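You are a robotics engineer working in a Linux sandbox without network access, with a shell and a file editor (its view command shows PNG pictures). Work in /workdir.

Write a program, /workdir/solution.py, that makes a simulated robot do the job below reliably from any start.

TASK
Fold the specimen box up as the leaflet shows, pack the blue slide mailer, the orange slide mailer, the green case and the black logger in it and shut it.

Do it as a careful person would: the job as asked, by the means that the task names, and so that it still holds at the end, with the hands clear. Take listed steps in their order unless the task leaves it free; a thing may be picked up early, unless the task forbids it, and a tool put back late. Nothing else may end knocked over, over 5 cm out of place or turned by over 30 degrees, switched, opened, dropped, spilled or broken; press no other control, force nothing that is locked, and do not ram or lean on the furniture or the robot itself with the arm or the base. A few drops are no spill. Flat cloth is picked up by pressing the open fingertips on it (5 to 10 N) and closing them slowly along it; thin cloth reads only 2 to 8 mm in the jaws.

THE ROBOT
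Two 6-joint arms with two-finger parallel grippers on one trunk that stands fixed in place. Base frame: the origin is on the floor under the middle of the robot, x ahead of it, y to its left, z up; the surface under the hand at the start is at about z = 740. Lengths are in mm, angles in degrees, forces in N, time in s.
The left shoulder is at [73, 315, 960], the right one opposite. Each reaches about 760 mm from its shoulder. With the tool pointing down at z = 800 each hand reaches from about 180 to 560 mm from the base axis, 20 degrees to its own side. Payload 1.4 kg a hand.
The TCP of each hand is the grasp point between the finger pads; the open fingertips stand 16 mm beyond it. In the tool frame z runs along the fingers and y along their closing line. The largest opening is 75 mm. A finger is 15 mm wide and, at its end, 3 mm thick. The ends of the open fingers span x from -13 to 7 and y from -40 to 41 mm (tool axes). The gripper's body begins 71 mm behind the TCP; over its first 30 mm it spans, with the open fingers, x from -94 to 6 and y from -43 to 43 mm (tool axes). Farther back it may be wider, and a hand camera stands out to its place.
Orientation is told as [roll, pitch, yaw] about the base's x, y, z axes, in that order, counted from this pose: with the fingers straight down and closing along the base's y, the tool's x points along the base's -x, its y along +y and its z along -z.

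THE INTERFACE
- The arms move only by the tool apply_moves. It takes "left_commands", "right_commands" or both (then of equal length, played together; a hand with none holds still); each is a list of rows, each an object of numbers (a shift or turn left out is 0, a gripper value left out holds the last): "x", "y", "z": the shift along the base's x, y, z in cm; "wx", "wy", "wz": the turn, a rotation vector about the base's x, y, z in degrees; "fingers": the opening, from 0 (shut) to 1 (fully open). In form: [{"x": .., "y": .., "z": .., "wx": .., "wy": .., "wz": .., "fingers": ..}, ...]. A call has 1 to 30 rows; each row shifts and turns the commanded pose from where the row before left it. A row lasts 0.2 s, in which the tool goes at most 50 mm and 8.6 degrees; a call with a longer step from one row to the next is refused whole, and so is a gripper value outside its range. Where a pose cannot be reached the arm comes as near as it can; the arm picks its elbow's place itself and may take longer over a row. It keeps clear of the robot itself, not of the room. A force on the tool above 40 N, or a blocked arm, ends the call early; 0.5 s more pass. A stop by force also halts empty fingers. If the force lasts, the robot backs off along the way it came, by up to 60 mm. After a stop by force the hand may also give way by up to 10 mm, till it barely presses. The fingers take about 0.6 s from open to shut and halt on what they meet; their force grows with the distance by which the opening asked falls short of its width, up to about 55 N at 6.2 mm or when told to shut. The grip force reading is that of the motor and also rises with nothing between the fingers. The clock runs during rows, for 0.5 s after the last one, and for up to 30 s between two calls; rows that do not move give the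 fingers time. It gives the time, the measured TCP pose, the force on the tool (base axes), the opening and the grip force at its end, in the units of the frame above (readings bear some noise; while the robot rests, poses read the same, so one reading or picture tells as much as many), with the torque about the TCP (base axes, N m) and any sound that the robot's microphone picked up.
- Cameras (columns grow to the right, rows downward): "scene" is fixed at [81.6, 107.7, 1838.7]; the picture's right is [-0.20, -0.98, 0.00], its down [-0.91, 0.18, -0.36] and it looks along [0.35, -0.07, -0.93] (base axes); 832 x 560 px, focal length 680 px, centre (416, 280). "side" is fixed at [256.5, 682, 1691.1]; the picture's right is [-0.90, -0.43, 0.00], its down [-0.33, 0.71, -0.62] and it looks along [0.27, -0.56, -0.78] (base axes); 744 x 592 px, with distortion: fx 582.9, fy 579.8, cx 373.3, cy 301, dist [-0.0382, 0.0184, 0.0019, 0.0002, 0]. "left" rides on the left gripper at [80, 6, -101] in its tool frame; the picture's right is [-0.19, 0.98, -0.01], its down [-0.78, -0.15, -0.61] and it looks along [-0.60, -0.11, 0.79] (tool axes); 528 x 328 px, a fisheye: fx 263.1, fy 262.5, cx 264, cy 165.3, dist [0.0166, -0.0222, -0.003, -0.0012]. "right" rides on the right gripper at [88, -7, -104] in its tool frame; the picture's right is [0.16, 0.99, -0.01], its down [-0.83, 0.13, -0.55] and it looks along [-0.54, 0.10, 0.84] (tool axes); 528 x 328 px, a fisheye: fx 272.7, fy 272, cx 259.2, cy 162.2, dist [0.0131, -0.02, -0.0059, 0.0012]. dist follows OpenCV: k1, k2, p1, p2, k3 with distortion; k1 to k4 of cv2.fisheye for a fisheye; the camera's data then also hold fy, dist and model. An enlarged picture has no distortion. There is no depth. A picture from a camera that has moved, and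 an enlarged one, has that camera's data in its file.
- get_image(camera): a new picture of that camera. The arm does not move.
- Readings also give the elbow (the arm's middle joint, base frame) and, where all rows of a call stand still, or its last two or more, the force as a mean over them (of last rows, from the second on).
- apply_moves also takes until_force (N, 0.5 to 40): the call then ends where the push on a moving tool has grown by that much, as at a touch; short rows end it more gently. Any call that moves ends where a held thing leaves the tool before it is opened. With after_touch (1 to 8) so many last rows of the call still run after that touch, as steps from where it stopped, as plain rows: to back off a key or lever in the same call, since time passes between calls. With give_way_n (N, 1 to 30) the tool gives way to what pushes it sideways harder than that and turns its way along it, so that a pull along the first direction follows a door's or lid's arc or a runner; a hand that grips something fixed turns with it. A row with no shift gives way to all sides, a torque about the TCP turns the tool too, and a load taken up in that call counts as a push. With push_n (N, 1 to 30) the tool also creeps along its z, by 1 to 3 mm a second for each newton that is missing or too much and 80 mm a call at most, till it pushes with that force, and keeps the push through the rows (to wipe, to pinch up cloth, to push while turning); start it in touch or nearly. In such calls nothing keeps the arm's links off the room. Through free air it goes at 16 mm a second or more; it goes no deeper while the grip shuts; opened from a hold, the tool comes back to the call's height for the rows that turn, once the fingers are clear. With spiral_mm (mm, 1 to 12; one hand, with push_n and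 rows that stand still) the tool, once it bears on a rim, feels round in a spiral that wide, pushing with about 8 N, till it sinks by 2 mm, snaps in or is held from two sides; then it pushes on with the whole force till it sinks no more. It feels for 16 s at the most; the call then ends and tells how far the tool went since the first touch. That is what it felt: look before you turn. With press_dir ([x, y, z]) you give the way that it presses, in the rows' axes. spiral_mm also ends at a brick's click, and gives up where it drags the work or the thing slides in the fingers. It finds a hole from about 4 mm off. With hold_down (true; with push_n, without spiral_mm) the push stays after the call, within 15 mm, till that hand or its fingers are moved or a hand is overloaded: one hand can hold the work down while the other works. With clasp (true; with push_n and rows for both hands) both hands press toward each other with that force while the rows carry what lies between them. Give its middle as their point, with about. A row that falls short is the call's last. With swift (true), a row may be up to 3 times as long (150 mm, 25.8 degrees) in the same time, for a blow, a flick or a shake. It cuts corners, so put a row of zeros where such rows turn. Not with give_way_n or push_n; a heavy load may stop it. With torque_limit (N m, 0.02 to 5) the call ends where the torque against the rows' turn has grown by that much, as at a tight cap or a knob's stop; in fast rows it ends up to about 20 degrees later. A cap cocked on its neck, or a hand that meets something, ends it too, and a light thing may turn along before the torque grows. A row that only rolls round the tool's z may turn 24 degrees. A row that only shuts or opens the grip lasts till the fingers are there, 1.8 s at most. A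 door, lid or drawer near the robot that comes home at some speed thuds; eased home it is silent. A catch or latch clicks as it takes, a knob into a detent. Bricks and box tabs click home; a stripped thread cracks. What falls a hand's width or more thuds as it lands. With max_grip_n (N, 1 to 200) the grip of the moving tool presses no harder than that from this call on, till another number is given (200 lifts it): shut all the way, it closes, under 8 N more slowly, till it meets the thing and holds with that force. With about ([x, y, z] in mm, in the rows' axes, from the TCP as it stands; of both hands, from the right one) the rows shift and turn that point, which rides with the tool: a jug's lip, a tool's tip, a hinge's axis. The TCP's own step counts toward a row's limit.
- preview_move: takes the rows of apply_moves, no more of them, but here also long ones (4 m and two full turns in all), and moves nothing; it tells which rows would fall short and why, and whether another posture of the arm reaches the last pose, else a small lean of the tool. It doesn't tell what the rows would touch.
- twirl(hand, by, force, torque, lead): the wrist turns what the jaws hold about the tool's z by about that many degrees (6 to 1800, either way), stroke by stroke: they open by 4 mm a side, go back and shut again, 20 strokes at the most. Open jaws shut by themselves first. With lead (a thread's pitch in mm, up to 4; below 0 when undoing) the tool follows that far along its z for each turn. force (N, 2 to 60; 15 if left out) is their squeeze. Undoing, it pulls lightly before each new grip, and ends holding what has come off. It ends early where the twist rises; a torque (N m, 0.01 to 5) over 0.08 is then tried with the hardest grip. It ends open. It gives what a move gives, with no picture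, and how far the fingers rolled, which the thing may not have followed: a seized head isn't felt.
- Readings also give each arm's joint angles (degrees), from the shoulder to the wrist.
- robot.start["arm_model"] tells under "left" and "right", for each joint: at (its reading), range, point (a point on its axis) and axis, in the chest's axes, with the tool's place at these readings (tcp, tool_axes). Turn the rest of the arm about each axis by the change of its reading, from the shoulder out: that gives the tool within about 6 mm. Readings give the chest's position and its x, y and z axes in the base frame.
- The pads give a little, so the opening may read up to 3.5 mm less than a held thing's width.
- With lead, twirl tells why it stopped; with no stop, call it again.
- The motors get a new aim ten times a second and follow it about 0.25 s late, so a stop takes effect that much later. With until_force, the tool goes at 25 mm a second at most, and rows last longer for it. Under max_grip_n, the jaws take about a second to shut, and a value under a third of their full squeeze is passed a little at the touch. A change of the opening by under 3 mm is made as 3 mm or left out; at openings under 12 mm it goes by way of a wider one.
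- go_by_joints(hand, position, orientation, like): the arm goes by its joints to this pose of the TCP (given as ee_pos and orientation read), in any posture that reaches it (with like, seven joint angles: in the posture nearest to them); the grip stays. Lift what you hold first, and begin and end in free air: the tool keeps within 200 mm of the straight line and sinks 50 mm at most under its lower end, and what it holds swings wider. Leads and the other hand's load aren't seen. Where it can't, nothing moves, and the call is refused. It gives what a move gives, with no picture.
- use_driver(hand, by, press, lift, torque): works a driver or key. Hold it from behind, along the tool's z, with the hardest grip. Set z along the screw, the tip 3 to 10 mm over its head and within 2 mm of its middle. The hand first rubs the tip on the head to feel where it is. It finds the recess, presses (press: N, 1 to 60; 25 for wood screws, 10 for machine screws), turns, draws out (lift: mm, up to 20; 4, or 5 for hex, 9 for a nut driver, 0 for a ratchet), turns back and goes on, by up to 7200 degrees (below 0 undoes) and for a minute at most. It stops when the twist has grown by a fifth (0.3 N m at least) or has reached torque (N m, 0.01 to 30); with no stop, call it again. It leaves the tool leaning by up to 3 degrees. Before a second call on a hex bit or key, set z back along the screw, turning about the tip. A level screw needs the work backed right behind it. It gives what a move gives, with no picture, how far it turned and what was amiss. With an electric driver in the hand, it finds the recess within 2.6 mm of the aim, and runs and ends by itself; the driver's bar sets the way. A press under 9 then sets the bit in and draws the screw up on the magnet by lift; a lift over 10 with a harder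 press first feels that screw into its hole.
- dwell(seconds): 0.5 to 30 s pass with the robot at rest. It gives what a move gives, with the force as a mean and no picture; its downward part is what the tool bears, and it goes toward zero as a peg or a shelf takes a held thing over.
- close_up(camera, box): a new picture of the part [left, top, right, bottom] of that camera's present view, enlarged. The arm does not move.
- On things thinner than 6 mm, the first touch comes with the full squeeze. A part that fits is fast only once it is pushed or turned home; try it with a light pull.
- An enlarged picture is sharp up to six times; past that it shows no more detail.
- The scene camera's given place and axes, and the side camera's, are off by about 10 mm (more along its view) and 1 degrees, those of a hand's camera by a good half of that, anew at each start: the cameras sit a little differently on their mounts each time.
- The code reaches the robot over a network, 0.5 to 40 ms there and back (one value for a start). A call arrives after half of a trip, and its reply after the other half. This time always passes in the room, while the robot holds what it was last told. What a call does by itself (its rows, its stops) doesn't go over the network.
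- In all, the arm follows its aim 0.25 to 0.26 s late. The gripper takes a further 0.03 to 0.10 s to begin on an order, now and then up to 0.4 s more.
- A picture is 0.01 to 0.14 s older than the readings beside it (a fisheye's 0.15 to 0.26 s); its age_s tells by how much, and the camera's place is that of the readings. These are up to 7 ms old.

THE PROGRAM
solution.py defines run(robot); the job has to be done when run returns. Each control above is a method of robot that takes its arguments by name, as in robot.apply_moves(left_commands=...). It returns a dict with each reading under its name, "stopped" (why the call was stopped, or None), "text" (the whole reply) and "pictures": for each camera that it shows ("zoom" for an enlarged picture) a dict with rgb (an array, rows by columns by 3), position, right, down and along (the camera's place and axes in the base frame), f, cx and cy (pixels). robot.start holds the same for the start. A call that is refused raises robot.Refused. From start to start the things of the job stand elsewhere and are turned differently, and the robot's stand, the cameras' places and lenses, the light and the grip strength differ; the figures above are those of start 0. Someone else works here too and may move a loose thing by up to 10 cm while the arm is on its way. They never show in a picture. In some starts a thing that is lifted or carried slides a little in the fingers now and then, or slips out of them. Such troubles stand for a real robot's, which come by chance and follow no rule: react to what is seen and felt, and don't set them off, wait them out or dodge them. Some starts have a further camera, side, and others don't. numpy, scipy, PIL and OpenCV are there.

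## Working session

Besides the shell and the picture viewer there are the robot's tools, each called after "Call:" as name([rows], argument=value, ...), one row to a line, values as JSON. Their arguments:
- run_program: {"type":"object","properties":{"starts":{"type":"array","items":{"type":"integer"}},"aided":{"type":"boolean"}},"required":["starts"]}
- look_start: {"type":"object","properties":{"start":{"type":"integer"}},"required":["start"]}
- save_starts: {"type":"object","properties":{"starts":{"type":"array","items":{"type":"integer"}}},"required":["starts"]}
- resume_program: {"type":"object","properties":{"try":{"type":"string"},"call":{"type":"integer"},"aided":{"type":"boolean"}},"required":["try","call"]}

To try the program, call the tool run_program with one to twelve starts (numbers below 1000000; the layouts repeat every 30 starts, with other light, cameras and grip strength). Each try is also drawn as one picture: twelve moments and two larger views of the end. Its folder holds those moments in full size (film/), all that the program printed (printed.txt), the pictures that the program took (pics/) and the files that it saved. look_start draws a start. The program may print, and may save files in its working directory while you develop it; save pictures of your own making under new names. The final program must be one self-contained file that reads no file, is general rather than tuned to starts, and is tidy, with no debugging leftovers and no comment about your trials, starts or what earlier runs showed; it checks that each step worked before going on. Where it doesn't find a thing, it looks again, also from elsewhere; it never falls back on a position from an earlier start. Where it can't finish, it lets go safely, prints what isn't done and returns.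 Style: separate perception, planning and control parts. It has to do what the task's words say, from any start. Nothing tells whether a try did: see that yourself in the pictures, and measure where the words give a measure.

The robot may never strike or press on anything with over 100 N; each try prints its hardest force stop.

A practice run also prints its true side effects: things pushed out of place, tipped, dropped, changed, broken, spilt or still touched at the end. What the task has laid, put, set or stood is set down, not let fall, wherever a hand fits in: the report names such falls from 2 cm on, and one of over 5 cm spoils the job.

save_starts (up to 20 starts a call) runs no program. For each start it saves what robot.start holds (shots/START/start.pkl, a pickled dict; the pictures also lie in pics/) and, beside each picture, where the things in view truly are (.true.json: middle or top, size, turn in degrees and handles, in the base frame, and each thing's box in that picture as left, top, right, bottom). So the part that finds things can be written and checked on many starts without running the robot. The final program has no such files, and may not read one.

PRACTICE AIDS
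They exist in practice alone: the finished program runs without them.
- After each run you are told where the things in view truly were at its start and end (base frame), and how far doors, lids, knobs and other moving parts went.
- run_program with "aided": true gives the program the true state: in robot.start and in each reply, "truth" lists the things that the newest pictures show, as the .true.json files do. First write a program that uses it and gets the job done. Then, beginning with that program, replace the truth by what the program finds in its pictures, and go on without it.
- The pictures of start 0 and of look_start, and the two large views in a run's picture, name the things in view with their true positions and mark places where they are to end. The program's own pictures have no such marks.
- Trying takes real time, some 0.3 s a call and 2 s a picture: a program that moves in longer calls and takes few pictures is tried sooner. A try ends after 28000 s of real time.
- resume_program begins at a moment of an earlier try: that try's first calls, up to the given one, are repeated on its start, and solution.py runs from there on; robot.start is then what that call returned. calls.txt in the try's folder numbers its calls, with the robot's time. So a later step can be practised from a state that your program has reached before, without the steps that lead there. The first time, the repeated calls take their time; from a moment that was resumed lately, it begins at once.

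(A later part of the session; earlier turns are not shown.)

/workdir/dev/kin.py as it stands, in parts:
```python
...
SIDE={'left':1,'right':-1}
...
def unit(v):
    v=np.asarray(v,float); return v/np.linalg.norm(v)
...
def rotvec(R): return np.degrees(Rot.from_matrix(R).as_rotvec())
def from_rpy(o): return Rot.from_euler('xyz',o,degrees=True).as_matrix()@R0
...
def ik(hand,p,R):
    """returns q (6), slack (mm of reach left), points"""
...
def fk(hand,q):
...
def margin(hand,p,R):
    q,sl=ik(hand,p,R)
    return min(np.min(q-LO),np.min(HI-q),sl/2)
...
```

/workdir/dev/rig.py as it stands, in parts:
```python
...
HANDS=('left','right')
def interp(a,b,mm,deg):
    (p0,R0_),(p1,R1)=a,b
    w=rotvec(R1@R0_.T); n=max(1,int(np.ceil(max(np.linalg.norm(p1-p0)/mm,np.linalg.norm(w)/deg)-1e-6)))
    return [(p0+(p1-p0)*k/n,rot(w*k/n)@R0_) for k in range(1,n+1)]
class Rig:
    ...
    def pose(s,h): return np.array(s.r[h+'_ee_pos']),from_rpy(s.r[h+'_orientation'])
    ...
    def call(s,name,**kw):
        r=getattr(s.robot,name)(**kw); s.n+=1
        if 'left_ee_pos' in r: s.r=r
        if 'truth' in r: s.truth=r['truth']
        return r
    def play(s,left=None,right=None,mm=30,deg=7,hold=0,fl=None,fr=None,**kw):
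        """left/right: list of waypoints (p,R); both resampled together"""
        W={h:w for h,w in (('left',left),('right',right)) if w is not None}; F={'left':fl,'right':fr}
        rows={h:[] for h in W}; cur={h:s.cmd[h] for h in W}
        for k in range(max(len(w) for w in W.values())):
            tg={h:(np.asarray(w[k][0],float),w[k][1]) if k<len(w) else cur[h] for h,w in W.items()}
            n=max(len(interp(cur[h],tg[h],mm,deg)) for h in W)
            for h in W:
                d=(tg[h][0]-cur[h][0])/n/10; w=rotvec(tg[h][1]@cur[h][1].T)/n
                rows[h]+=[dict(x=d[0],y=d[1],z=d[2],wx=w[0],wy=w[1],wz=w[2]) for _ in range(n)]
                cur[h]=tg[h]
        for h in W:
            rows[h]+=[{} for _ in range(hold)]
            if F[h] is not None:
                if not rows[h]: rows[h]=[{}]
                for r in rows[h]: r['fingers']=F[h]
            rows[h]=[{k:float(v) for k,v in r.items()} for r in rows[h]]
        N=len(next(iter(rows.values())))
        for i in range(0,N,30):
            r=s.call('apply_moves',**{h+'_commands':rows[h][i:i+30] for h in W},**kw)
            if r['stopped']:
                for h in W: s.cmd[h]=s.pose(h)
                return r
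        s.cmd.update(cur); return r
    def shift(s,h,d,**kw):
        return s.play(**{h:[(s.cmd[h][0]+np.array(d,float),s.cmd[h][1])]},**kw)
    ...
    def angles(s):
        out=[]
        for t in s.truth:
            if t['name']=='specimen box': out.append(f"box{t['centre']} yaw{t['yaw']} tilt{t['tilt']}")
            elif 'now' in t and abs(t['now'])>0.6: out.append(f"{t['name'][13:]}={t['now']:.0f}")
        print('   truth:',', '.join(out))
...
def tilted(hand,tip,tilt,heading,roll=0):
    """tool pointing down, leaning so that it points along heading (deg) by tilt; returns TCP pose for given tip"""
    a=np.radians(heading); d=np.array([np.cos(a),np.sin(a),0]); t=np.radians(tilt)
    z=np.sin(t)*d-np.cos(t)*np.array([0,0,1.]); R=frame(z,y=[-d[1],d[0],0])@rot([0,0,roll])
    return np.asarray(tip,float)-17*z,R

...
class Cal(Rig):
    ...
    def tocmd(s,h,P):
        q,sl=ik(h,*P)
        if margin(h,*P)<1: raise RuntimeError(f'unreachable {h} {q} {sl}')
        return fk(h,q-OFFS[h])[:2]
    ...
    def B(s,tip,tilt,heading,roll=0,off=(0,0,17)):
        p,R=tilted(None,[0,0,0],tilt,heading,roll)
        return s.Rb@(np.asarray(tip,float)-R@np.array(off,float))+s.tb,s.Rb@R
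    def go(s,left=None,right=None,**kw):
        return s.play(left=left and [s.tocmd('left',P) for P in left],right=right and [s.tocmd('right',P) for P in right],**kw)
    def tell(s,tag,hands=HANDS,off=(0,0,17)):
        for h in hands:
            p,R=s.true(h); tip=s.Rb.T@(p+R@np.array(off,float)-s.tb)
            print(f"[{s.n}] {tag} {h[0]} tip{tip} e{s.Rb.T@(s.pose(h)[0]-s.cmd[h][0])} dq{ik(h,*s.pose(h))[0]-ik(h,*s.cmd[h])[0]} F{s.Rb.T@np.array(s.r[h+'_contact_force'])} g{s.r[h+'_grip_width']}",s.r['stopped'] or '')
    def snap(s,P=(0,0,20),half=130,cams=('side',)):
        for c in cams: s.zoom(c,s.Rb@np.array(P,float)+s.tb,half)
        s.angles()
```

View /workdir/pics/m.png

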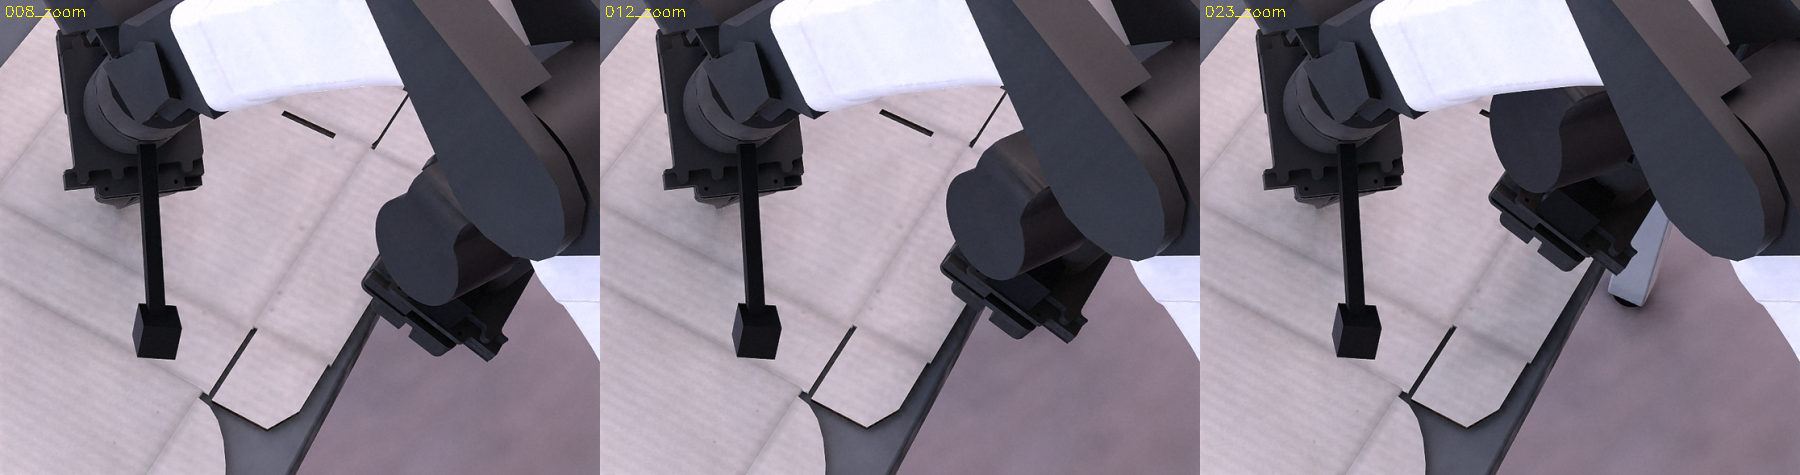

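```bash
cd /workdir; cat > solution.py <<'EOF'
import sys,time; sys.path.insert(0,'/workdir/dev')
from rig import *
def run(robot):
    g=Cal(robot); B=g.B
    def row(a,b):
        d=(b[0]-a[0])/10; w=rotvec(b[1]@a[1].T); return dict(x=float(d[0]),y=float(d[1]),z=float(d[2]),wx=float(w[0]),wy=float(w[1]),wz=float(w[2]))
    g.go(left=[B([20,40,80],30,-50),B([20,40,15],30,-50)],right=[B([-160,-20,80],20,0,-90),B([-152,-20,45],20,0,-90)],fl=0,fr=0,hold=2); g.tell('above')
    for d in (30,50,70,100,150):
        t=time.time()
        r=robot.preview_move(right_commands=[row(g.cmd['right'],g.tocmd('right',B([-152+d,-20,45],20,0,-90)))]); print(d,r['text'],time.time()-t)
    r=robot.preview_move(right_commands=[dict(x=1.)]*15); print(r['text'])
    r=g.go(right=[B([-50,-20,45],20,0,-90)],mm=10); print(r['text']); g.tell('x')
    g.snap([0,0,150],220,('scene','side'))
    r=g.shift('right',[-10,0,0],hold=1); print(r['text']); g.tell('x')
EOF
```

```text
(no output)
```

Call:
run_program(starts=[0], aided=true)

```text
start 0: the program ran to its end; ended at 9 s after 11 calls; force stops 0; side effects: none; picture: runs/008_start0/film.png
truly, at the start (base frame, mm): specimen box middle [473.0, -13.0, 741.0], turned -7.0 degrees; blue slide mailer middle [622.0, -324.0, 748.0], turned -24.0 degrees; specimen box inside top [473.0, -11.0, 743.0], turned -7.0 degrees; orange slide mailer middle [668.0, 454.0, 748.0], turned -146.0 degrees; green case middle [535.0, 404.0, 749.0], turned 144.0 degrees; black logger middle [449.0, 414.0, 748.0], turned -19.0 degrees; specimen box inner wall middle [453.0, -176.0, 741.0], turned to -0.0 degrees (shut 90.0, open 0.0); specimen box wall top middle [456.0, -148.0, 741.0], turned to -0.0 degrees (shut 90.0, open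 0.0); specimen box left front ear middle [344.0, -105.0, 741.0], turned to -0.0 degrees (shut 90.0, open 0.0); specimen box front wall middle [460.0, -119.0, 741.0], turned to -0.0 degrees (shut 90.0, open 0.0); specimen box right front ear middle [576.0, -133.0, 741.0], turned to -0.0 degrees (shut 90.0, open 0.0)
truly, at the end (base frame, mm): specimen box middle [473.0, -13.0, 741.0], turned -7.0 degrees; blue slide mailer middle [622.0, -324.0, 748.0], turned -24.0 degrees; specimen box inside top [473.0, -11.0, 743.0], turned -7.0 degrees; orange slide mailer middle [668.0, 454.0, 748.0], turned -146.0 degrees; green case middle [535.0, 404.0, 749.0], turned 144.0 degrees; black logger middle [449.0, 414.0, 748.0], turned -19.0 degrees; specimen box left side middle [356.0, 1.0, 741.0], turned to 0.0 degrees (shut 90.0, open 0.0); specimen box back wall middle [485.0, 94.0, 741.0], turned to -0.0 degrees (shut 90.0, open 0.0); specimen box left front ear middle [344.0, -105.0, 741.0], turned to -0.0 degrees (shut 90.0, open 0.0); specimen box right side middle [589.0, -26.0, 741.0], turned to 0.0 degrees (shut 90.0, open 0.0); specimen box right back ear middle [601.0, 80.0, 741.0], turned to 0.0 degrees (shut 90.0, open 0.0); specimen box left back ear middle [369.0, 107.0, 741.0], turned to 0.0 degrees (shut 90.0, open 0.0); specimen box front wall middle [460.0, -119.0, 741.0], turned to -0.0 degrees (shut 90.0, open 0.0); specimen box lid middle [498.0, 195.0, 741.0], turned to 0.0 degrees (shut 90.0, open 0.0); specimen box wall top middle [456.0, -148.0, 741.0], turned to -0.0 degrees (shut 90.0, open 0.0); specimen box inner wall middle [453.0, -176.0, 741.0], turned to -0.0 degrees (shut 90.0, open 0.0)
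truly, parts that move: specimen box inner wall turns from 90 (shut) to 0 (open) degrees: -0 at the start, -0 to -0 on the way, -0 at the end; specimen box wall top turns from 90 (shut) to 0 (open) degrees: -0 at the start, -0 to -0 on the way, -0 at the end; specimen box left front ear turns from 90 (shut) to 0 (open) degrees: -0 at the start, -0 to -0 on the way, -0 at the end; specimen box front wall turns from 90 (shut) to 0 (open) degrees: -0 at the start, -0 to -0 on the way, -0 at the end; specimen box right front ear turns from 90 (shut) to 0 (open) degrees: -0 at the start, -0 to -0 on the way, -0 at the end; specimen box back wall turns from 90 (shut) to 0 (open) degrees: -0 at the start, -0 to -0 on the way, -0 at the end; specimen box left side turns from 90 (shut) to 0 (open) degrees: 0 at the start, 0 to 0 on the way, 0 at the end; specimen box right side turns from 90 (shut) to 0 (open) degrees: 0 at the start, 0 to 0 on the way, 0 at the end
```

```bash
cd /workdir; cut -c1-600 $(ls -d runs/* | tail -1)/out.txt | grep -v -e torque -e grip_w -e grasp -e chest -e contact_f; dev/m 008 2 800
```

```text
[1] above l tip[19.3 40.8 18. ] e[-0.7  0.7  3. ] dq[-0.  -0.6  0.4  0.1  0.1  0.2] F[-0.5  0.6  1. ] g0.0 
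[1] above r tip[-152.3  -18.8   46.8] e[-0.3  1.1  1.9] dq[ 0.  -0.3 -0.1  0.1 -0.1  0.3] F[-0.3 -0.  -0.1] g0.0 
30 every row is in reach 0.3039517402648926
50 every row is in reach 0.08515691757202148
70 right hand would fall short: row 1 (row 1: the arm would meet the other arm; short by 10.0 mm and 0.0 degrees; no clear posture reaches the last pose from here; it does with the tool turned by [-1.0, -15.0, 0.0] degrees about the base axes) 0.08833098411560059
100 right hand would fall short: row 1 (row 1: the arm would meet the other arm; short by 40.0 mm and 0.0 degrees; no clear posture reaches the last pose from here; it does with the tool turned by [-1.0, -15.0, 0.0] degrees about the base axes) 0.07828474044799805
150 right hand would fall short: row 1 (row 1: the arm would meet the other arm; short by 91.0 mm and 0.0 degrees; no clear posture reaches the last pose from here; it does with the tool turned by [-3.0, -30.0, 0.0] degrees about the base axes) 0.09877467155456543
right hand would fall short: row 7, 8, 9, 10, 11, 12, 13, 14, 15 (row 7: the arm would meet the other arm; short by 10.0 mm and 0.0 degrees; no clear posture reaches the last pose from here; it does with the tool turned by [-3.0, -30.0, 0.0] degrees about the base axes)
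clock: 7.8
left_ee_pos: [494.6, 39.7, 768.7]
left_orientation: [-2.1, -27.4, -55.9]
left_joint angles: [28.4, 51.0, 0.0, 81.6, 23.6, 75.8, -25.1]
left_elbow: [258.1, 192.9, 1125.9]
right_ee_pos: [372.0, -19.9, 803.0]
right_orientation: [-18.4, 0.2, 84.6]
right_joint angles: [51.3, 40.5, 0.0, 93.6, 35.8, 105.4, -34.7]
right_elbow: [180.1, -151.1, 1161.0]
right hand out of reach, approached as far as the arm can: row 7 (row 7: the arm would meet the other arm; short by 6.0 mm and 0.0 degrees)
right joints allow a turn about the tool's z of: [0.0, -80.0]
[2] x l tip[19.3 40.9 18.1] e[-0.7  0.8  3.2] dq[-0.  -0.6  0.4  0.1  0.1  0.2] F[ 0.5 -0.3  0. ] g0.0 
[2] x r tip[-93.7 -19.3  46.8] e[-44.    0.9   1.8] dq[ 5.  -4.5  7.7 -1.8  1.5  5.3] F[-1.5 -0.8 -0.3] g0.0 
   truth: box[473.0, -13.0, 741.0] yaw-7.0 tilt0
clock: 8.9
left_ee_pos: [494.6, 39.7, 768.7]
left_orientation: [-2.1, -27.4, -55.9]
left_joint angles: [28.4, 51.0, 0.0, 81.6, 23.6, 75.8, -25.1]
left_elbow: [258.1, 192.9, 1125.9]
right_ee_pos: [363.7, -22.1, 798.7]
right_orientation: [-17.9, 0.7, 84.7]
right_joint angles: [52.0, 40.1, 0.0, 95.2, 35.3, 105.4, -34.1]
right_elbow: [177.1, -149.9, 1162.0]
right joints allow a turn about the tool's z of: [10.0, -80.0]
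[5] x l tip[19.3 40.9 18.1] e[-0.7  0.8  3.2] dq[-0.  -0.6  0.4  0.1  0.1  0.2] F[-0.4  0.5  0. ] g0.0 
[5] x r tip[-101.7  -22.6   42.5] e[-42.   -1.   -2.5] dq[ 4.7 -3.4  6.9 -1.4  1.2  4.9] F[ 1.   0.9 -0.8] g0.0 
```

View /workdir/pics/m.png

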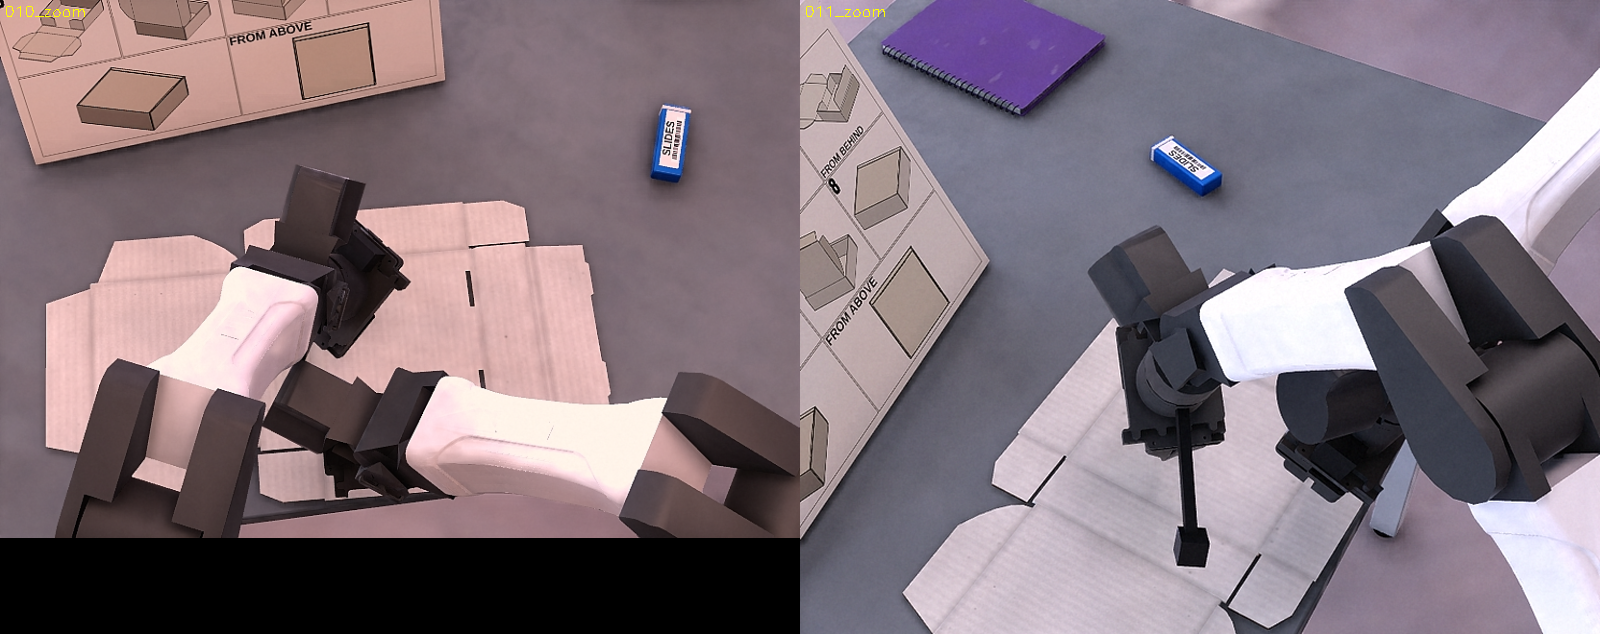

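```bash
cd /workdir
python3 - <<'EOF'
s=open('/workdir/dev/rig.py').read()
s=s.replace("""            if r['stopped']:
""","""            if 'out of reach' in r['text']: raise RuntimeError([l for l in r['text'].split('\\n') if 'out of reach' in l])
            if r['stopped']:
""")
open('/workdir/dev/rig.py','w').write(s)
EOF
cat > solution.py <<'EOF'
import sys; sys.path.insert(0,'/workdir/dev')
from rig import *
def run(robot):
    g=Cal(robot); B=g.B
    L=lambda z: B([0,0,z],25,-70)
    Rr=lambda v,z: B([0,v,z],15,80,90)
    g.go(left=[L(80),L(15)],right=[Rr(-200,80),Rr(-200,15)],fl=0,fr=0,hold=2); g.tell('above')
    for z in (-5,-20,-35,-50):
        g.go(left=[L(z)],hold=2); g.tell(f'z{z}',['left'])
    g.go(right=[Rr(-200,-6)],hold=1); g.tell(f'down',['right'])
    g.snap([0,-140,0],110)
    for v in (-190,-182,-174):
        g.go(right=[Rr(v,-5)],mm=5,hold=1); g.tell('press',['right']); g.angles()
    for a in (10,20,35,50,70,90,110,130):
        r=38; t=np.radians(a)
        g.go(right=[Rr(-139-r*np.cos(t),r*np.sin(t)+4)],mm=5,hold=1); g.tell(f'a{a}',['right']); g.angles()
        if a in (20,50,90,130): g.snap([0,-140,0],110)
    g.go(right=[Rr(-150,120)]); g.snap([0,-140,0],110)
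    g.call('dwell',seconds=10); g.angles()
EOF
```

```text
(no output)
```

Call:
run_program(starts=[0], aided=true)

```text
start 0: the program ran to its end; ended at 37 s after 25 calls; force stops 0; side effects: referral is still touched; picture: runs/009_start0/film.png
truly, at the start (base frame, mm): specimen box middle [473.0, -13.0, 741.0], turned -7.0 degrees; blue slide mailer middle [622.0, -324.0, 748.0], turned -24.0 degrees; specimen box inside top [473.0, -11.0, 743.0], turned -7.0 degrees; orange slide mailer middle [668.0, 454.0, 748.0], turned -146.0 degrees; green case middle [535.0, 404.0, 749.0], turned 144.0 degrees; black logger middle [449.0, 414.0, 748.0], turned -19.0 degrees; specimen box inner wall middle [453.0, -176.0, 741.0], turned to -0.0 degrees (shut 90.0, open 0.0); specimen box wall top middle [456.0, -148.0, 741.0], turned to -0.0 degrees (shut 90.0, open 0.0); specimen box left front ear middle [344.0, -105.0, 741.0], turned to -0.0 degrees (shut 90.0, open 0.0); specimen box front wall middle [460.0, -119.0, 741.0], turned to -0.0 degrees (shut 90.0, open 0.0); specimen box right front ear middle [576.0, -133.0, 741.0], turned to -0.0 degrees (shut 90.0, open 0.0)
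truly, at the end (base frame, mm): specimen box middle [483.0, -21.0, 741.0], turned -6.0 degrees; blue slide mailer middle [622.0, -324.0, 748.0], turned -24.0 degrees; specimen box inside top [483.0, -19.0, 743.0], turned -6.0 degrees; orange slide mailer middle [668.0, 454.0, 748.0], turned -146.0 degrees; green case middle [535.0, 404.0, 749.0], turned 144.0 degrees; black logger middle [449.0, 414.0, 748.0], turned -19.0 degrees; specimen box back wall middle [495.0, 86.0, 741.0], turned to 0.0 degrees (shut 90.0, open 0.0); specimen box left side middle [367.0, -8.0, 741.0], turned to 0.0 degrees (shut 90.0, open 0.0); specimen box front wall middle [471.0, -127.0, 742.0], turned to 0.3 degrees (shut 90.0, open 0.0); specimen box right side middle [600.0, -34.0, 741.0], turned to 0.0 degrees (shut 90.0, open 0.0); specimen box wall top middle [468.0, -156.0, 742.0], turned to -0.2 degrees (shut 90.0, open 0.0); specimen box inner wall middle [465.0, -184.0, 742.0], turned to -0.2 degrees (shut 90.0, open 0.0); specimen box left back ear middle [379.0, 98.0, 741.0], turned to 0.0 degrees (shut 90.0, open 0.0); specimen box right back ear middle [611.0, 72.0, 741.0], turned to 0.0 degrees (shut 90.0, open 0.0); specimen box left front ear middle [355.0, -115.0, 741.0], turned to 0.0 degrees (shut 90.0, open 0.0); specimen box right front ear middle [587.0, -141.0, 741.0], turned to 0.0 degrees (shut 90.0, open 0.0)
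truly, parts that move: specimen box inner wall turns from 90 (shut) to 0 (open) degrees: -0 at the start, -0.2 to 8.7 on the way, -0.2 at the end; specimen box wall top turns from 90 (shut) to 0 (open) degrees: -0 at the start, -0.2 to 9.4 on the way, -0.2 at the end; specimen box left front ear turns from 90 (shut) to 0 (open) degrees: -0 at the start, -0 to -0 on the way, 0 at the end; specimen box front wall turns from 90 (shut) to 0 (open) degrees: -0 at the start, -0 to 9.8 on the way, 0.3 at the end; specimen box right front ear turns from 90 (shut) to 0 (open) degrees: -0 at the start, -0 to -0 on the way, 0 at the end; specimen box back wall turns from 90 (shut) to 0 (open) degrees: -0 at the start, -0 to -0 on the way, 0 at the end; specimen box left side turns from 90 (shut) to 0 (open) degrees: 0 at the start, 0 to 0 on the way, 0 at the end; specimen box right side turns from 90 (shut) to 0 (open) degrees: 0 at the start, 0 to 0 on the way, 0 at the end
```

```bash
cd /workdir; cat $(ls -d runs/* | tail -1)/out.txt; dev/m 009 3 500
```

```text
[1] above l tip[-0.5 -0.8 20.9] e[-0.5 -0.8  6. ] dq[ 0.2 -0.8  0.1  0.4  0.3  0.5] F[0.5 0.3 0.9] g0.0 
[1] above r tip[   1.5 -202.    17.7] e[ 1.4 -2.   2.7] dq[-0.2 -0.3 -0.4  0.6  0.3 -0.2] F[-0.4 -0.2 -0.1] g0.0 
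[2] z-5 l tip[ 0.1 -1.2  4.6] e[ 0.  -1.2  9.7] dq[ 0.2 -1.2 -0.   0.9  0.3  0.5] F[-0.4  0.5  1.6] g0.0 
[3] z-20 l tip[ 2.2 -2.1  4. ] e[ 2.1 -2.  24.2] dq[ 0.2 -2.8 -0.3  2.3  0.2  0.4] F[-3.6  1.1  5.2] g0.0 
[4] z-35 l tip[ 5.1 -4.5  3.6] e[ 4.9 -4.3 39. ] dq[ 0.2 -4.4 -0.7  3.5  0.3  0.8] F[-3.7  2.5 10.2] g0.0 
[5] z-50 l tip[10.8 -8.2  3.2] e[10.5 -7.8 53.4] dq[ 0.2 -5.9 -1.2  4.3  0.1  0.9] F[-4.7  3.4 15.2] g0.0 
[6] down r tip[   0.9 -202.    -3.6] e[ 0.9 -1.9  2.4] dq[-0.2 -0.2 -0.3  0.6  0.2 -0.3] F[ 0.6 -0.2  0.6] g0.0 
   truth: box[482.0, -20.0, 741.0] yaw-6.0 tilt0
[8] press r tip[  -1.2 -196.    -4.1] e[-1.1 -5.8  1. ] dq[-0.6 -0.4  0.4  0.4  0.4 -0.5] F[-0.9 -1.7  0.6] g0.0 
   truth: box[482.0, -20.0, 741.0] yaw-6.0 tilt0
[9] press r tip[  -1.1 -195.    -4. ] e[ -1.1 -12.4   1.1] dq[-0.9 -0.7  0.6  0.8  1.8 -0.9] F[-0.5 -2.3  1.2] g0.0 
   truth: box[482.0, -20.0, 741.0] yaw-6.0 tilt0
[10] press r tip[  -1.1 -194.9   -4.3] e[ -1.2 -19.8   0.7] dq[-1.5 -0.9  0.7  1.3  2.9 -1.5] F[-0.5 -5.4  4.7] g0.0 
   truth: box[482.0, -20.0, 741.0] yaw-6.0 tilt0
[11] a10 r tip[  -1.1 -195.2    2.9] e[ -1.1 -17.7  -7.7] dq[-1.2  0.3  0.7  0.1  2.9 -1.1] F[ 0.5 -3.3  0.2] g0.0 
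   truth: box[482.0, -20.0, 741.0] yaw-6.0 tilt0, inner wall=1, wall top=1, front wall=3
[12] a20 r tip[  -0.9 -194.4    9. ] e[ -0.8 -18.7  -8. ] dq[-1.3  0.5  0.6  0.2  2.8 -1.4] F[-0.9 -3.6 -0.7] g0.0 
   truth: box[482.0, -20.0, 741.0] yaw-6.0 tilt0, inner wall=2, wall top=2, front wall=5
   truth: box[482.0, -20.0, 741.0] yaw-6.0 tilt0, inner wall=2, wall top=2, front wall=5
[14] a35 r tip[  -0.9 -192.7   16.9] e[ -0.9 -21.3  -8.9] dq[-1.5  0.3  0.9  0.1  3.4 -1.4] F[ 0.6 -4.6 -0.7] g0.0 
   truth: box[482.0, -20.0, 741.0] yaw-6.0 tilt0, inner wall=4, wall top=4, front wall=7
[15] a50 r tip[  -0.9 -190.8   23.2] e[ -0.9 -25.9  -9.9] dq[-1.7  0.5  0.8  0.6  4.2 -1.8] F[-0.8 -5.3  1. ] g0.0 
   truth: box[482.0, -20.0, 741.0] yaw-6.0 tilt0, inner wall=6, wall top=7, front wall=8
   truth: box[482.0, -20.0, 741.0] yaw-6.0 tilt0, inner wall=6, wall top=7, front wall=8
[17] a70 r tip[  -0.9 -187.6   30.2] e[ -1.  -33.5  -9.5] dq[-2.1  0.1  1.   1.3  5.8 -2.1] F[ 0.2 -6.5  1.3] g0.0 
   truth: box[482.0, -20.0, 741.0] yaw-6.0 tilt0, inner wall=9, wall top=9, front wall=10
[18] a90 r tip[  -2.4 -145.6   41.4] e[-2.4 -6.1 -0.6] dq[-0.3 -0.5  0.7  0.3  1.1 -0.3] F[-0.   0.2  0.4] g0.0 
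   truth: box[482.0, -20.0, 741.0] yaw-6.0 tilt0
   truth: box[482.0, -20.0, 741.0] yaw-6.0 tilt0
[20] a110 r tip[  -1.6 -130.5   40.9] e[-1.7 -4.2  1.2] dq[-0.1 -0.9  1.1 -0.2  0.8 -0.2] F[-1.4  0.3  0.3] g0.0 
   truth: box[483.0, -20.0, 741.0] yaw-6.0 tilt0
[21] a130 r tip[  -1.  -117.5   34.2] e[-1.  -2.7  1. ] dq[-0.  -0.6  0.6 -0.   0.7 -0.1] F[-0.8 -1.2 -0.6] g0.0 
   truth: box[483.0, -20.0, 741.0] yaw-6.0 tilt0
   truth: box[483.0, -20.0, 741.0] yaw-6.0 tilt0
   truth: box[483.0, -20.0, 741.0] yaw-6.0 tilt0
   truth: box[483.0, -21.0, 741.0] yaw-6.0 tilt0
```

```bash
cd /workdir
cat > dev/coll.py <<'EOF'
from kin import *
# link, a, b, radius ; link frames: x along link, y lateral, z = x cross y
CAPS0=[(0,(0,0,0),(264,0,0),45),(1,(0,0,0),(15,0,55),50),(1,(30,0,55),(252,0,0),36),(2,(0,-15,0),(0,15,0),36),
 (2,(74,0,45),(74,0,75),36),(2,(25,0,45),(50,0,70),32),(3,(-44,0,-166),(-44,0,-95),33),
 (3,(-80,26,-76),(-8,26,-76),21),(3,(-80,-26,-76),(-8,-26,-76),21),(3,(-14,0,-115),(85,0,-113),10),(3,(95,0,-112),(96,0,-111),22),
 (4,(0,2,14),(0,12,-55),8),(4,(-10,3,5),(-50,10,-45),8),(4,(-85,10,-60),(0,15,-58),15)]
X0=np.array([[*a,*b,r] for _,a,b,r in CAPS0],float); LINK=np.array([c[0] for c in CAPS0])
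def frames(h,q,w):
    p,R,(S,E,F,W)=fk(h,q); az=-SIDE[h]*np.radians(q[0]); lat=np.array([-np.sin(az),np.cos(az),0])
    out=[]
    for a,b in ((S,E),(E,F),(F,W)):
        x=unit(b-a); out.append((a,np.stack([x,lat,np.cross(x,lat)],1)))
    out.append((p,R)); out.append((p+R[:,1]*w/2,R)); out.append((p-R[:,1]*w/2,R*np.array([1,-1,1])))
    return np.array([o[0] for o in out]),np.array([o[1] for o in out])
def caps(fr,X):
    O,M=fr; f=LINK==4; L=np.r_[LINK,np.full(f.sum(),5)]; Y=np.vstack([X,X[f]])
    A=O[...,L,:]+np.einsum('...kij,kj->...ki',M[...,L,:,:],Y[:,:3]); B=O[...,L,:]+np.einsum('...kij,kj->...ki',M[...,L,:,:],Y[:,3:6])
    return A,B,Y[:,6]
def segdist(A,B,C,D):
    d1=B-A; d2=D-C; r=A-C; a=(d1*d1).sum(-1)+1e-9; e=(d2*d2).sum(-1)+1e-9; f=(d2*r).sum(-1); c=(d1*r).sum(-1); b=(d1*d2).sum(-1)
    s=np.clip((b*f-c*e)/np.maximum(a*e-b*b,1e-9),0,1); t=np.clip((b*s+f)/e,0,1); s=np.clip((b*t-c)/a,0,1)
    return np.linalg.norm(r+d1*s[...,None]-d2*t[...,None],axis=-1)
def gapf(fl,fr,X,arg=False):
    A,B,r=caps(fl,X); C,D,r2=caps(fr,X)
    d=segdist(A[...,:,None,:],B[...,:,None,:],C[...,None,:,:],D[...,None,:,:])-r[:,None]-r2[None]
    d=d.reshape(*d.shape[:-2],-1)
    return (d.min(-1),np.divmod(d.argmin(-1),len(r))) if arg else d.min(-1)
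import os
X=np.load('/workdir/dev/caps.npy') if os.path.exists('/workdir/dev/caps.npy') else X0
def gap(Pl,Pr,wl=0,wr=0,arg=False): return gapf(frames('left',ik('left',*Pl)[0],wl),frames('right',ik('right',*Pr)[0],wr),X,arg)
EOF
cat > solution.py <<'EOF'
import sys,time,re; sys.path.insert(0,'/workdir/dev')
from rig import *
from coll import gap
def run(robot):
    g=Rig(robot); rng=np.random.default_rng(1)
    def row(a,b):
        d=(b[0]-a[0])/10; w=rotvec(b[1]@a[1].T); return dict(x=float(d[0]),y=float(d[1]),z=float(d[2]),wx=float(w[0]),wy=float(w[1]),wz=float(w[2]))
    out=[]; other={}
    for w in (0,1):
        g.play(left=[tilted(0,[400,250,850],25,-10)],right=[tilted(0,[400,-250,850],25,10)],fl=w,fr=w,hold=4)
        n=0
        while n<(1100 if w==0 else 700):
            c=np.array([rng.uniform(300,540),rng.uniform(-60,60),790]); P={}
            for h in HANDS:
                s=SIDE[h]
                P[h]=tilted(0,c+rng.uniform(-1,1,3)*[90,30,45],rng.uniform(-10,70),-s*rng.uniform(-30,130),rng.uniform(-150,150))
            ds=np.arange(200,-120,-4.); k=None
            at=lambda h,d:(P[h][0]+np.array([0,SIDE[h]*d,0]),P[h][1])
            if min(margin(h,*at(h,d)) for h in HANDS for d in (0,100))<4: continue
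            for d in ds:
                if gap(at('left',d),at('right',d),75*w,75*w)<0: k=d; break
            if k is None or k>150 or min(margin(h,*at(h,k+d)) for h in HANDS for d in (-26,30))<4: continue
            rows={h:[row(g.cmd[h],at(h,k+30))]+[dict(y=-SIDE[h]*0.2)]*28 for h in HANDS}
            t=robot.preview_move(left_commands=rows['left'],right_commands=rows['right'])['text']; n+=1
            m=re.findall(r'\(row (\d+): ([^;]*);',t)
            out.append((w,P,k,t))
    pickle.dump(out,open('coll.pkl','wb'))
EOF
```

```text
(no output)
```

Call:
run_program(starts=[0])

```text
start 0: the program ran to its end; ended at 94 s after 1802 calls; force stops 0; side effects: none; picture: runs/010_start0/film.png
truly, at the start (base frame, mm): specimen box middle [473.0, -13.0, 741.0], turned -7.0 degrees; blue slide mailer middle [622.0, -324.0, 748.0], turned -24.0 degrees; specimen box inside top [473.0, -11.0, 743.0], turned -7.0 degrees; orange slide mailer middle [668.0, 454.0, 748.0], turned -146.0 degrees; green case middle [535.0, 404.0, 749.0], turned 144.0 degrees; black logger middle [449.0, 414.0, 748.0], turned -19.0 degrees; specimen box inner wall middle [453.0, -176.0, 741.0], turned to -0.0 degrees (shut 90.0, open 0.0); specimen box wall top middle [456.0, -148.0, 741.0], turned to -0.0 degrees (shut 90.0, open 0.0); specimen box left front ear middle [344.0, -105.0, 741.0], turned to -0.0 degrees (shut 90.0, open 0.0); specimen box front wall middle [460.0, -119.0, 741.0], turned to -0.0 degrees (shut 90.0, open 0.0); specimen box right front ear middle [576.0, -133.0, 741.0], turned to -0.0 degrees (shut 90.0, open 0.0)
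truly, at the end (base frame, mm): specimen box middle [473.0, -13.0, 741.0], turned -7.0 degrees; blue slide mailer middle [622.0, -324.0, 748.0], turned -24.0 degrees; specimen box inside top [473.0, -11.0, 743.0], turned -7.0 degrees; orange slide mailer middle [668.0, 454.0, 748.0], turned -146.0 degrees; green case middle [535.0, 404.0, 749.0], turned 144.0 degrees; black logger middle [449.0, 414.0, 748.0], turned -19.0 degrees; specimen box left lid wing middle [392.0, 211.0, 741.0], turned to 0.0 degrees (shut 90.0, open 0.0); specimen box inner wall middle [453.0, -176.0, 741.0], turned to -0.0 degrees (shut 90.0, open 0.0); specimen box wall top middle [456.0, -148.0, 741.0], turned to -0.0 degrees (shut 90.0, open 0.0); specimen box lid middle [498.0, 195.0, 741.0], turned to 0.0 degrees (shut 90.0, open 0.0); specimen box lid flap middle [509.0, 292.0, 741.0], turned to 0.0 degrees (shut 90.0, open 0.0); specimen box front wall middle [460.0, -119.0, 741.0], turned to -0.0 degrees (shut 90.0, open 0.0); specimen box left back ear middle [369.0, 107.0, 741.0], turned to 0.0 degrees (shut 90.0, open 0.0); specimen box left front ear middle [344.0, -105.0, 741.0], turned to -0.0 degrees (shut 90.0, open 0.0); specimen box back wall middle [485.0, 94.0, 741.0], turned to -0.0 degrees (shut 90.0, open 0.0); specimen box right front ear middle [576.0, -133.0, 741.0], turned to -0.0 degrees (shut 90.0, open 0.0)
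truly, parts that move: specimen box inner wall turns from 90 (shut) to 0 (open) degrees: -0 at the start, -0 to -0 on the way, -0 at the end; specimen box wall top turns from 90 (shut) to 0 (open) degrees: -0 at the start, -0 to -0 on the way, -0 at the end; specimen box left front ear turns from 90 (shut) to 0 (open) degrees: -0 at the start, -0 to -0 on the way, -0 at the end; specimen box front wall turns from 90 (shut) to 0 (open) degrees: -0 at the start, -0 to -0 on the way, -0 at the end; specimen box right front ear turns from 90 (shut) to 0 (open) degrees: -0 at the start, -0 to -0 on the way, -0 at the end; specimen box left lid wing turns from 90 (shut) to 0 (open) degrees: 0 at the start, 0 to 0 on the way, 0 at the end; specimen box lid turns from 90 (shut) to 0 (open) degrees: 0 at the start, 0 to 0 on the way, 0 at the end; specimen box lid flap turns from 90 (shut) to 0 (open) degrees: 0 at the start, 0 to 0 on the way, 0 at the end
```

```bash
cd /workdir; python3 - <<'EOF'
import pickle,re,collections,glob
o=pickle.load(open(sorted(glob.glob('runs/*/coll.pkl'))[-1],'rb'))
c=collections.Counter(); r=collections.Counter()
for w,P,k,t in o:
    m=re.findall(r'\(row (\d+): ([^;]*);',t)
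    c[tuple(x[1] for x in m)]+=1
    r[min([int(x[0]) for x in m]+[99])]+=1
print(c); print(sorted(r.items())); print(o[0][3])
EOF
```

```text
Counter({(): 1654, ("the arm would meet the robot's body",): 130, ('the arm would meet the other arm', 'the arm would meet the other arm'): 7, ("the arm would meet the robot's body", "the arm would meet the robot's body"): 4, ('the arm would meet the other arm',): 2, ('joint 6 at its end (1 is at the shoulder)',): 2, ("the arm would meet the robot's body", 'the arm would meet the other arm'): 1})
[(1, 136), (2, 2), (3, 2), (4, 1), (6, 1), (11, 1), (20, 1), (22, 1), (27, 1), (99, 1654)]
every row is in reach
```

```bash
cd /workdir/dev; python3 - <<'EOF'
from coll import *
import pickle,re
print(gap((np.array([494.6,39.7,768.7]),from_rpy([-2.1,-27.4,-55.9])),(np.array([372,-19.9,803]),from_rpy([-18.4,.2,84.6])),arg=True))
o=pickle.load(open('/workdir/runs/010_start0/coll.pkl','rb'))
for w,P,k,t in o:
    if 'other arm' in t: print(k,t[:330])
n=0
for w,P,k,t in o:
    if "body" in t and n<4: n+=1; print(k,t[:250])
EOF
```

```text
(np.float64(6.16191331446818), (np.int64(2), np.int64(5)))
-56.0 left hand would fall short: row 20 (row 20: the arm would meet the other arm; short by 3.0 mm and 0.0 degrees; another posture of the arm reaches the last pose)
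4.0 left hand would fall short: row 1 (row 1: the arm would meet the other arm; short by 66.0 mm and 28.0 degrees; another posture of the arm reaches the last pose)
right hand would fall short: row 1 (row 1: the arm would meet the other arm; short by 42.0 mm and 17.0 degrees; another posture of the arm reaches the last pose)
-108.0 left hand would fall short: row 1 (row 1: the arm would meet the other arm; short by 185.0 mm and 73.0 degrees; no clear posture reaches the last pose from here; it does with the tool turned by [-12.0, -9.0, -4.0] degrees about the base axes)
right hand would fall short: row 1 (row 1: the arm would meet the other arm; short by 1
-32.0 left hand would fall short: row 1 (row 1: the arm would meet the robot's body; short by 88.0 mm and 36.0 degrees; no clear posture reaches the last pose from here)
right hand would fall short: row 1 (row 1: the arm would meet the other arm; short by 41.0 mm and 5.0 degrees; another posture of the arm reaches the last pose)
-24.0 left hand would fall short: row 1 (row 1: the arm would meet the other arm; short by 62.0 mm and 17.0 degrees; another posture of the arm reaches the last pose)
right hand would fall short: row 1, 2, 3, 4, 5, 6, 7, 8, 9, 10, 11, 12, 13, 14, 15, 16, 17, 18, 19, 20, 21, 22, 23, 24, 25, 26, 27, 28, 29 (row 1: the arm would meet the
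-76.0 left hand would fall short: row 1 (row 1: the arm would meet the other arm; short by 70.0 mm and 28.0 degrees; another posture of the arm reaches the last pose)
right hand would fall short: row 1 (row 1: the arm would meet the other arm; short by 65.0 mm and 11.0 degrees; another posture of the arm reaches the last pose)
-72.0 left hand would fall short: row 1 (row 1: the arm would meet the other arm; short by 99.0 mm and 23.0 degrees; another posture of the arm reaches the last pose)
right hand would fall short: row 1 (row 1: the arm would meet the other arm; short by 112.0 mm and 22.0 degrees; another posture of the arm reaches the last pose)
60.0 left hand would fall short: row 27 (row 27: the arm would meet the other arm; short by 4.0 mm and 0.0 degrees; another posture of the arm reaches the last pose)
0.0 left hand would fall short: row 1 (row 1: the arm would meet the other arm; short by 51.0 mm and 10.0 degrees; another posture of the arm reaches the last pose)
right hand would fall short: row 1 (row 1: the arm would meet the other arm; short by 56.0 mm and 8.0 degrees; another posture of the arm reaches the last pose)
48.0 left hand would fall short: row 1 (row 1: the arm would meet the other arm; short by 21.0 mm and 12.0 degrees; another posture of the arm reaches the last pose)
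right hand would fall short: row 1 (row 1: the arm would meet the other arm; short by 28.0 mm and 15.0 degrees; another posture of the arm reaches the last pose)
28.0 left hand would fall short: row 22, 28 (row 22: the arm would meet the robot's body; short by 4.0 mm and 0.0 degrees; another posture of the arm reaches the last pose)
12.0 left hand would fall short: row 1, 2, 3, 4, 5, 6, 7, 8, 9, 10, 11, 12, 13, 14, 15, 16, 17, 18, 19, 20, 21, 22, 23, 24, 25, 26, 27, 28, 29 (row 1: the arm would meet the robot's body; short by 35.0 mm and 20.0 degrees; no clear posture reaches the las
48.0 right hand would fall short: row 1, 2, 3, 4, 5, 6, 7, 8, 9 (row 1: the arm would meet the robot's body; short by 51.0 mm and 30.0 degrees; no clear posture reaches the last pose from here)
68.0 right hand would fall short: row 1, 2, 3, 4, 5, 6, 7, 8, 9, 10, 11, 12, 13, 14, 15, 16, 17, 18, 19, 20, 21, 22, 23, 24, 25, 26, 27, 28, 29 (row 1: the arm would meet the robot's body; short by 8.0 mm and 1.0 degrees; no clear posture reaches the last
```

```bash
cd /workdir; cat > solution.py <<'EOF'
import sys,time,re; sys.path.insert(0,'/workdir/dev')
from rig import *
from coll import gap
def run(robot):
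    g=Rig(robot); rng=np.random.default_rng(1)
    def row(a,b):
        d=(b[0]-a[0])/10; w=rotvec(b[1]@a[1].T); return dict(x=float(d[0]),y=float(d[1]),z=float(d[2]),wx=float(w[0]),wy=float(w[1]),wz=float(w[2]))
    out=[]
    g.play(left=[tilted(0,[400,250,870],25,-10)],right=[tilted(0,[350,-350,870],25,10)],hold=1)
    for it in range(44):
        w=it%2
        while True:
            c=np.array([rng.uniform(320,520),rng.uniform(-20,80),860])
            L=tilted(0,c,rng.uniform(-5,60),-rng.uniform(-10,120),rng.uniform(-150,150))
            if margin('left',*L)>8 and all(margin('left',*P)>2 for P in interp(g.cmd['left'],L,30,7)) and 'every row' in robot.preview_move(left_commands=[row(g.cmd['left'],L)])['text']: break
        g.play(left=[L],right=[g.cmd['right']],fl=w,fr=w,hold=2,mm=48,deg=8.4); L=g.pose('left'); n=0
        for tr in range(400):
            P=tilted(0,c+rng.uniform(-1,1,3)*[130,30,60],rng.uniform(-10,70),rng.uniform(-30,130),rng.uniform(-150,150))
            at=lambda d:(P[0]-np.array([0,d,0]),P[1])
            if min(margin('right',*at(d)) for d in (0,150))<4: continue
            k=None
            for d in np.arange(300,-120,-8.):
                if gap(L,at(d),75*w,75*w)<0: k=d; break
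            if k is None or k>250 or min(margin('right',*at(k+d)) for d in (-50,40))<4: continue
            t=robot.preview_move(right_commands=[row(g.cmd['right'],at(k+40))]+[dict(y=0.3)]*29)['text']; n+=1
            out.append((w,L,at(k+40),t))
            if n>=25: break
        pickle.dump(out,open('coll.pkl','wb'))
EOF
```

```text
(no output)
```

Call:
run_program(starts=[0])

```text
start 0: the program ran to its end; ended at 182 s after 1189 calls; force stops 0; side effects: none; picture: runs/011_start0/film.png
truly, at the start (base frame, mm): specimen box middle [473.0, -13.0, 741.0], turned -7.0 degrees; blue slide mailer middle [622.0, -324.0, 748.0], turned -24.0 degrees; specimen box inside top [473.0, -11.0, 743.0], turned -7.0 degrees; orange slide mailer middle [668.0, 454.0, 748.0], turned -146.0 degrees; green case middle [535.0, 404.0, 749.0], turned 144.0 degrees; black logger middle [449.0, 414.0, 748.0], turned -19.0 degrees; specimen box inner wall middle [453.0, -176.0, 741.0], turned to -0.0 degrees (shut 90.0, open 0.0); specimen box wall top middle [456.0, -148.0, 741.0], turned to -0.0 degrees (shut 90.0, open 0.0); specimen box left front ear middle [344.0, -105.0, 741.0], turned to -0.0 degrees (shut 90.0, open 0.0); specimen box front wall middle [460.0, -119.0, 741.0], turned to -0.0 degrees (shut 90.0, open 0.0); specimen box right front ear middle [576.0, -133.0, 741.0], turned to -0.0 degrees (shut 90.0, open 0.0)
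truly, at the end (base frame, mm): specimen box middle [473.0, -13.0, 741.0], turned -7.0 degrees; blue slide mailer middle [622.0, -324.0, 748.0], turned -24.0 degrees; specimen box inside top [473.0, -11.0, 743.0], turned -7.0 degrees; orange slide mailer middle [668.0, 454.0, 748.0], turned -146.0 degrees; green case middle [535.0, 404.0, 749.0], turned 144.0 degrees; black logger middle [449.0, 414.0, 748.0], turned -19.0 degrees; specimen box left back ear middle [369.0, 107.0, 741.0], turned to 0.0 degrees (shut 90.0, open 0.0); specimen box left side middle [356.0, 1.0, 741.0], turned to 0.0 degrees (shut 90.0, open 0.0); specimen box back wall middle [485.0, 94.0, 741.0], turned to -0.0 degrees (shut 90.0, open 0.0); specimen box left lid wing middle [392.0, 211.0, 741.0], turned to 0.0 degrees (shut 90.0, open 0.0); specimen box left front ear middle [344.0, -105.0, 741.0], turned to -0.0 degrees (shut 90.0, open 0.0); specimen box lid middle [498.0, 195.0, 741.0], turned to 0.0 degrees (shut 90.0, open 0.0); specimen box inner wall middle [453.0, -176.0, 741.0], turned to -0.0 degrees (shut 90.0, open 0.0); specimen box front wall middle [460.0, -119.0, 741.0], turned to -0.0 degrees (shut 90.0, open 0.0); specimen box wall top middle [456.0, -148.0, 741.0], turned to -0.0 degrees (shut 90.0, open 0.0); specimen box right back ear middle [601.0, 80.0, 741.0], turned to 0.0 degrees (shut 90.0, open 0.0)
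truly, parts that move: specimen box inner wall turns from 90 (shut) to 0 (open) degrees: -0 at the start, -0 to -0 on the way, -0 at the end; specimen box wall top turns from 90 (shut) to 0 (open) degrees: -0 at the start, -0 to -0 on the way, -0 at the end; specimen box left front ear turns from 90 (shut) to 0 (open) degrees: -0 at the start, -0 to -0 on the way, -0 at the end; specimen box front wall turns from 90 (shut) to 0 (open) degrees: -0 at the start, -0 to -0 on the way, -0 at the end; specimen box right front ear turns from 90 (shut) to 0 (open) degrees: -0 at the start, -0 to -0 on the way, -0 at the end; specimen box left lid wing turns from 90 (shut) to 0 (open) degrees: 0 at the start, 0 to 0 on the way, 0 at the end; specimen box lid turns from 90 (shut) to 0 (open) degrees: 0 at the start, 0 to 0 on the way, 0 at the end; specimen box lid flap turns from 90 (shut) to 0 (open) degrees: 0 at the start, 0 to 0 on the way, 0 at the end
```

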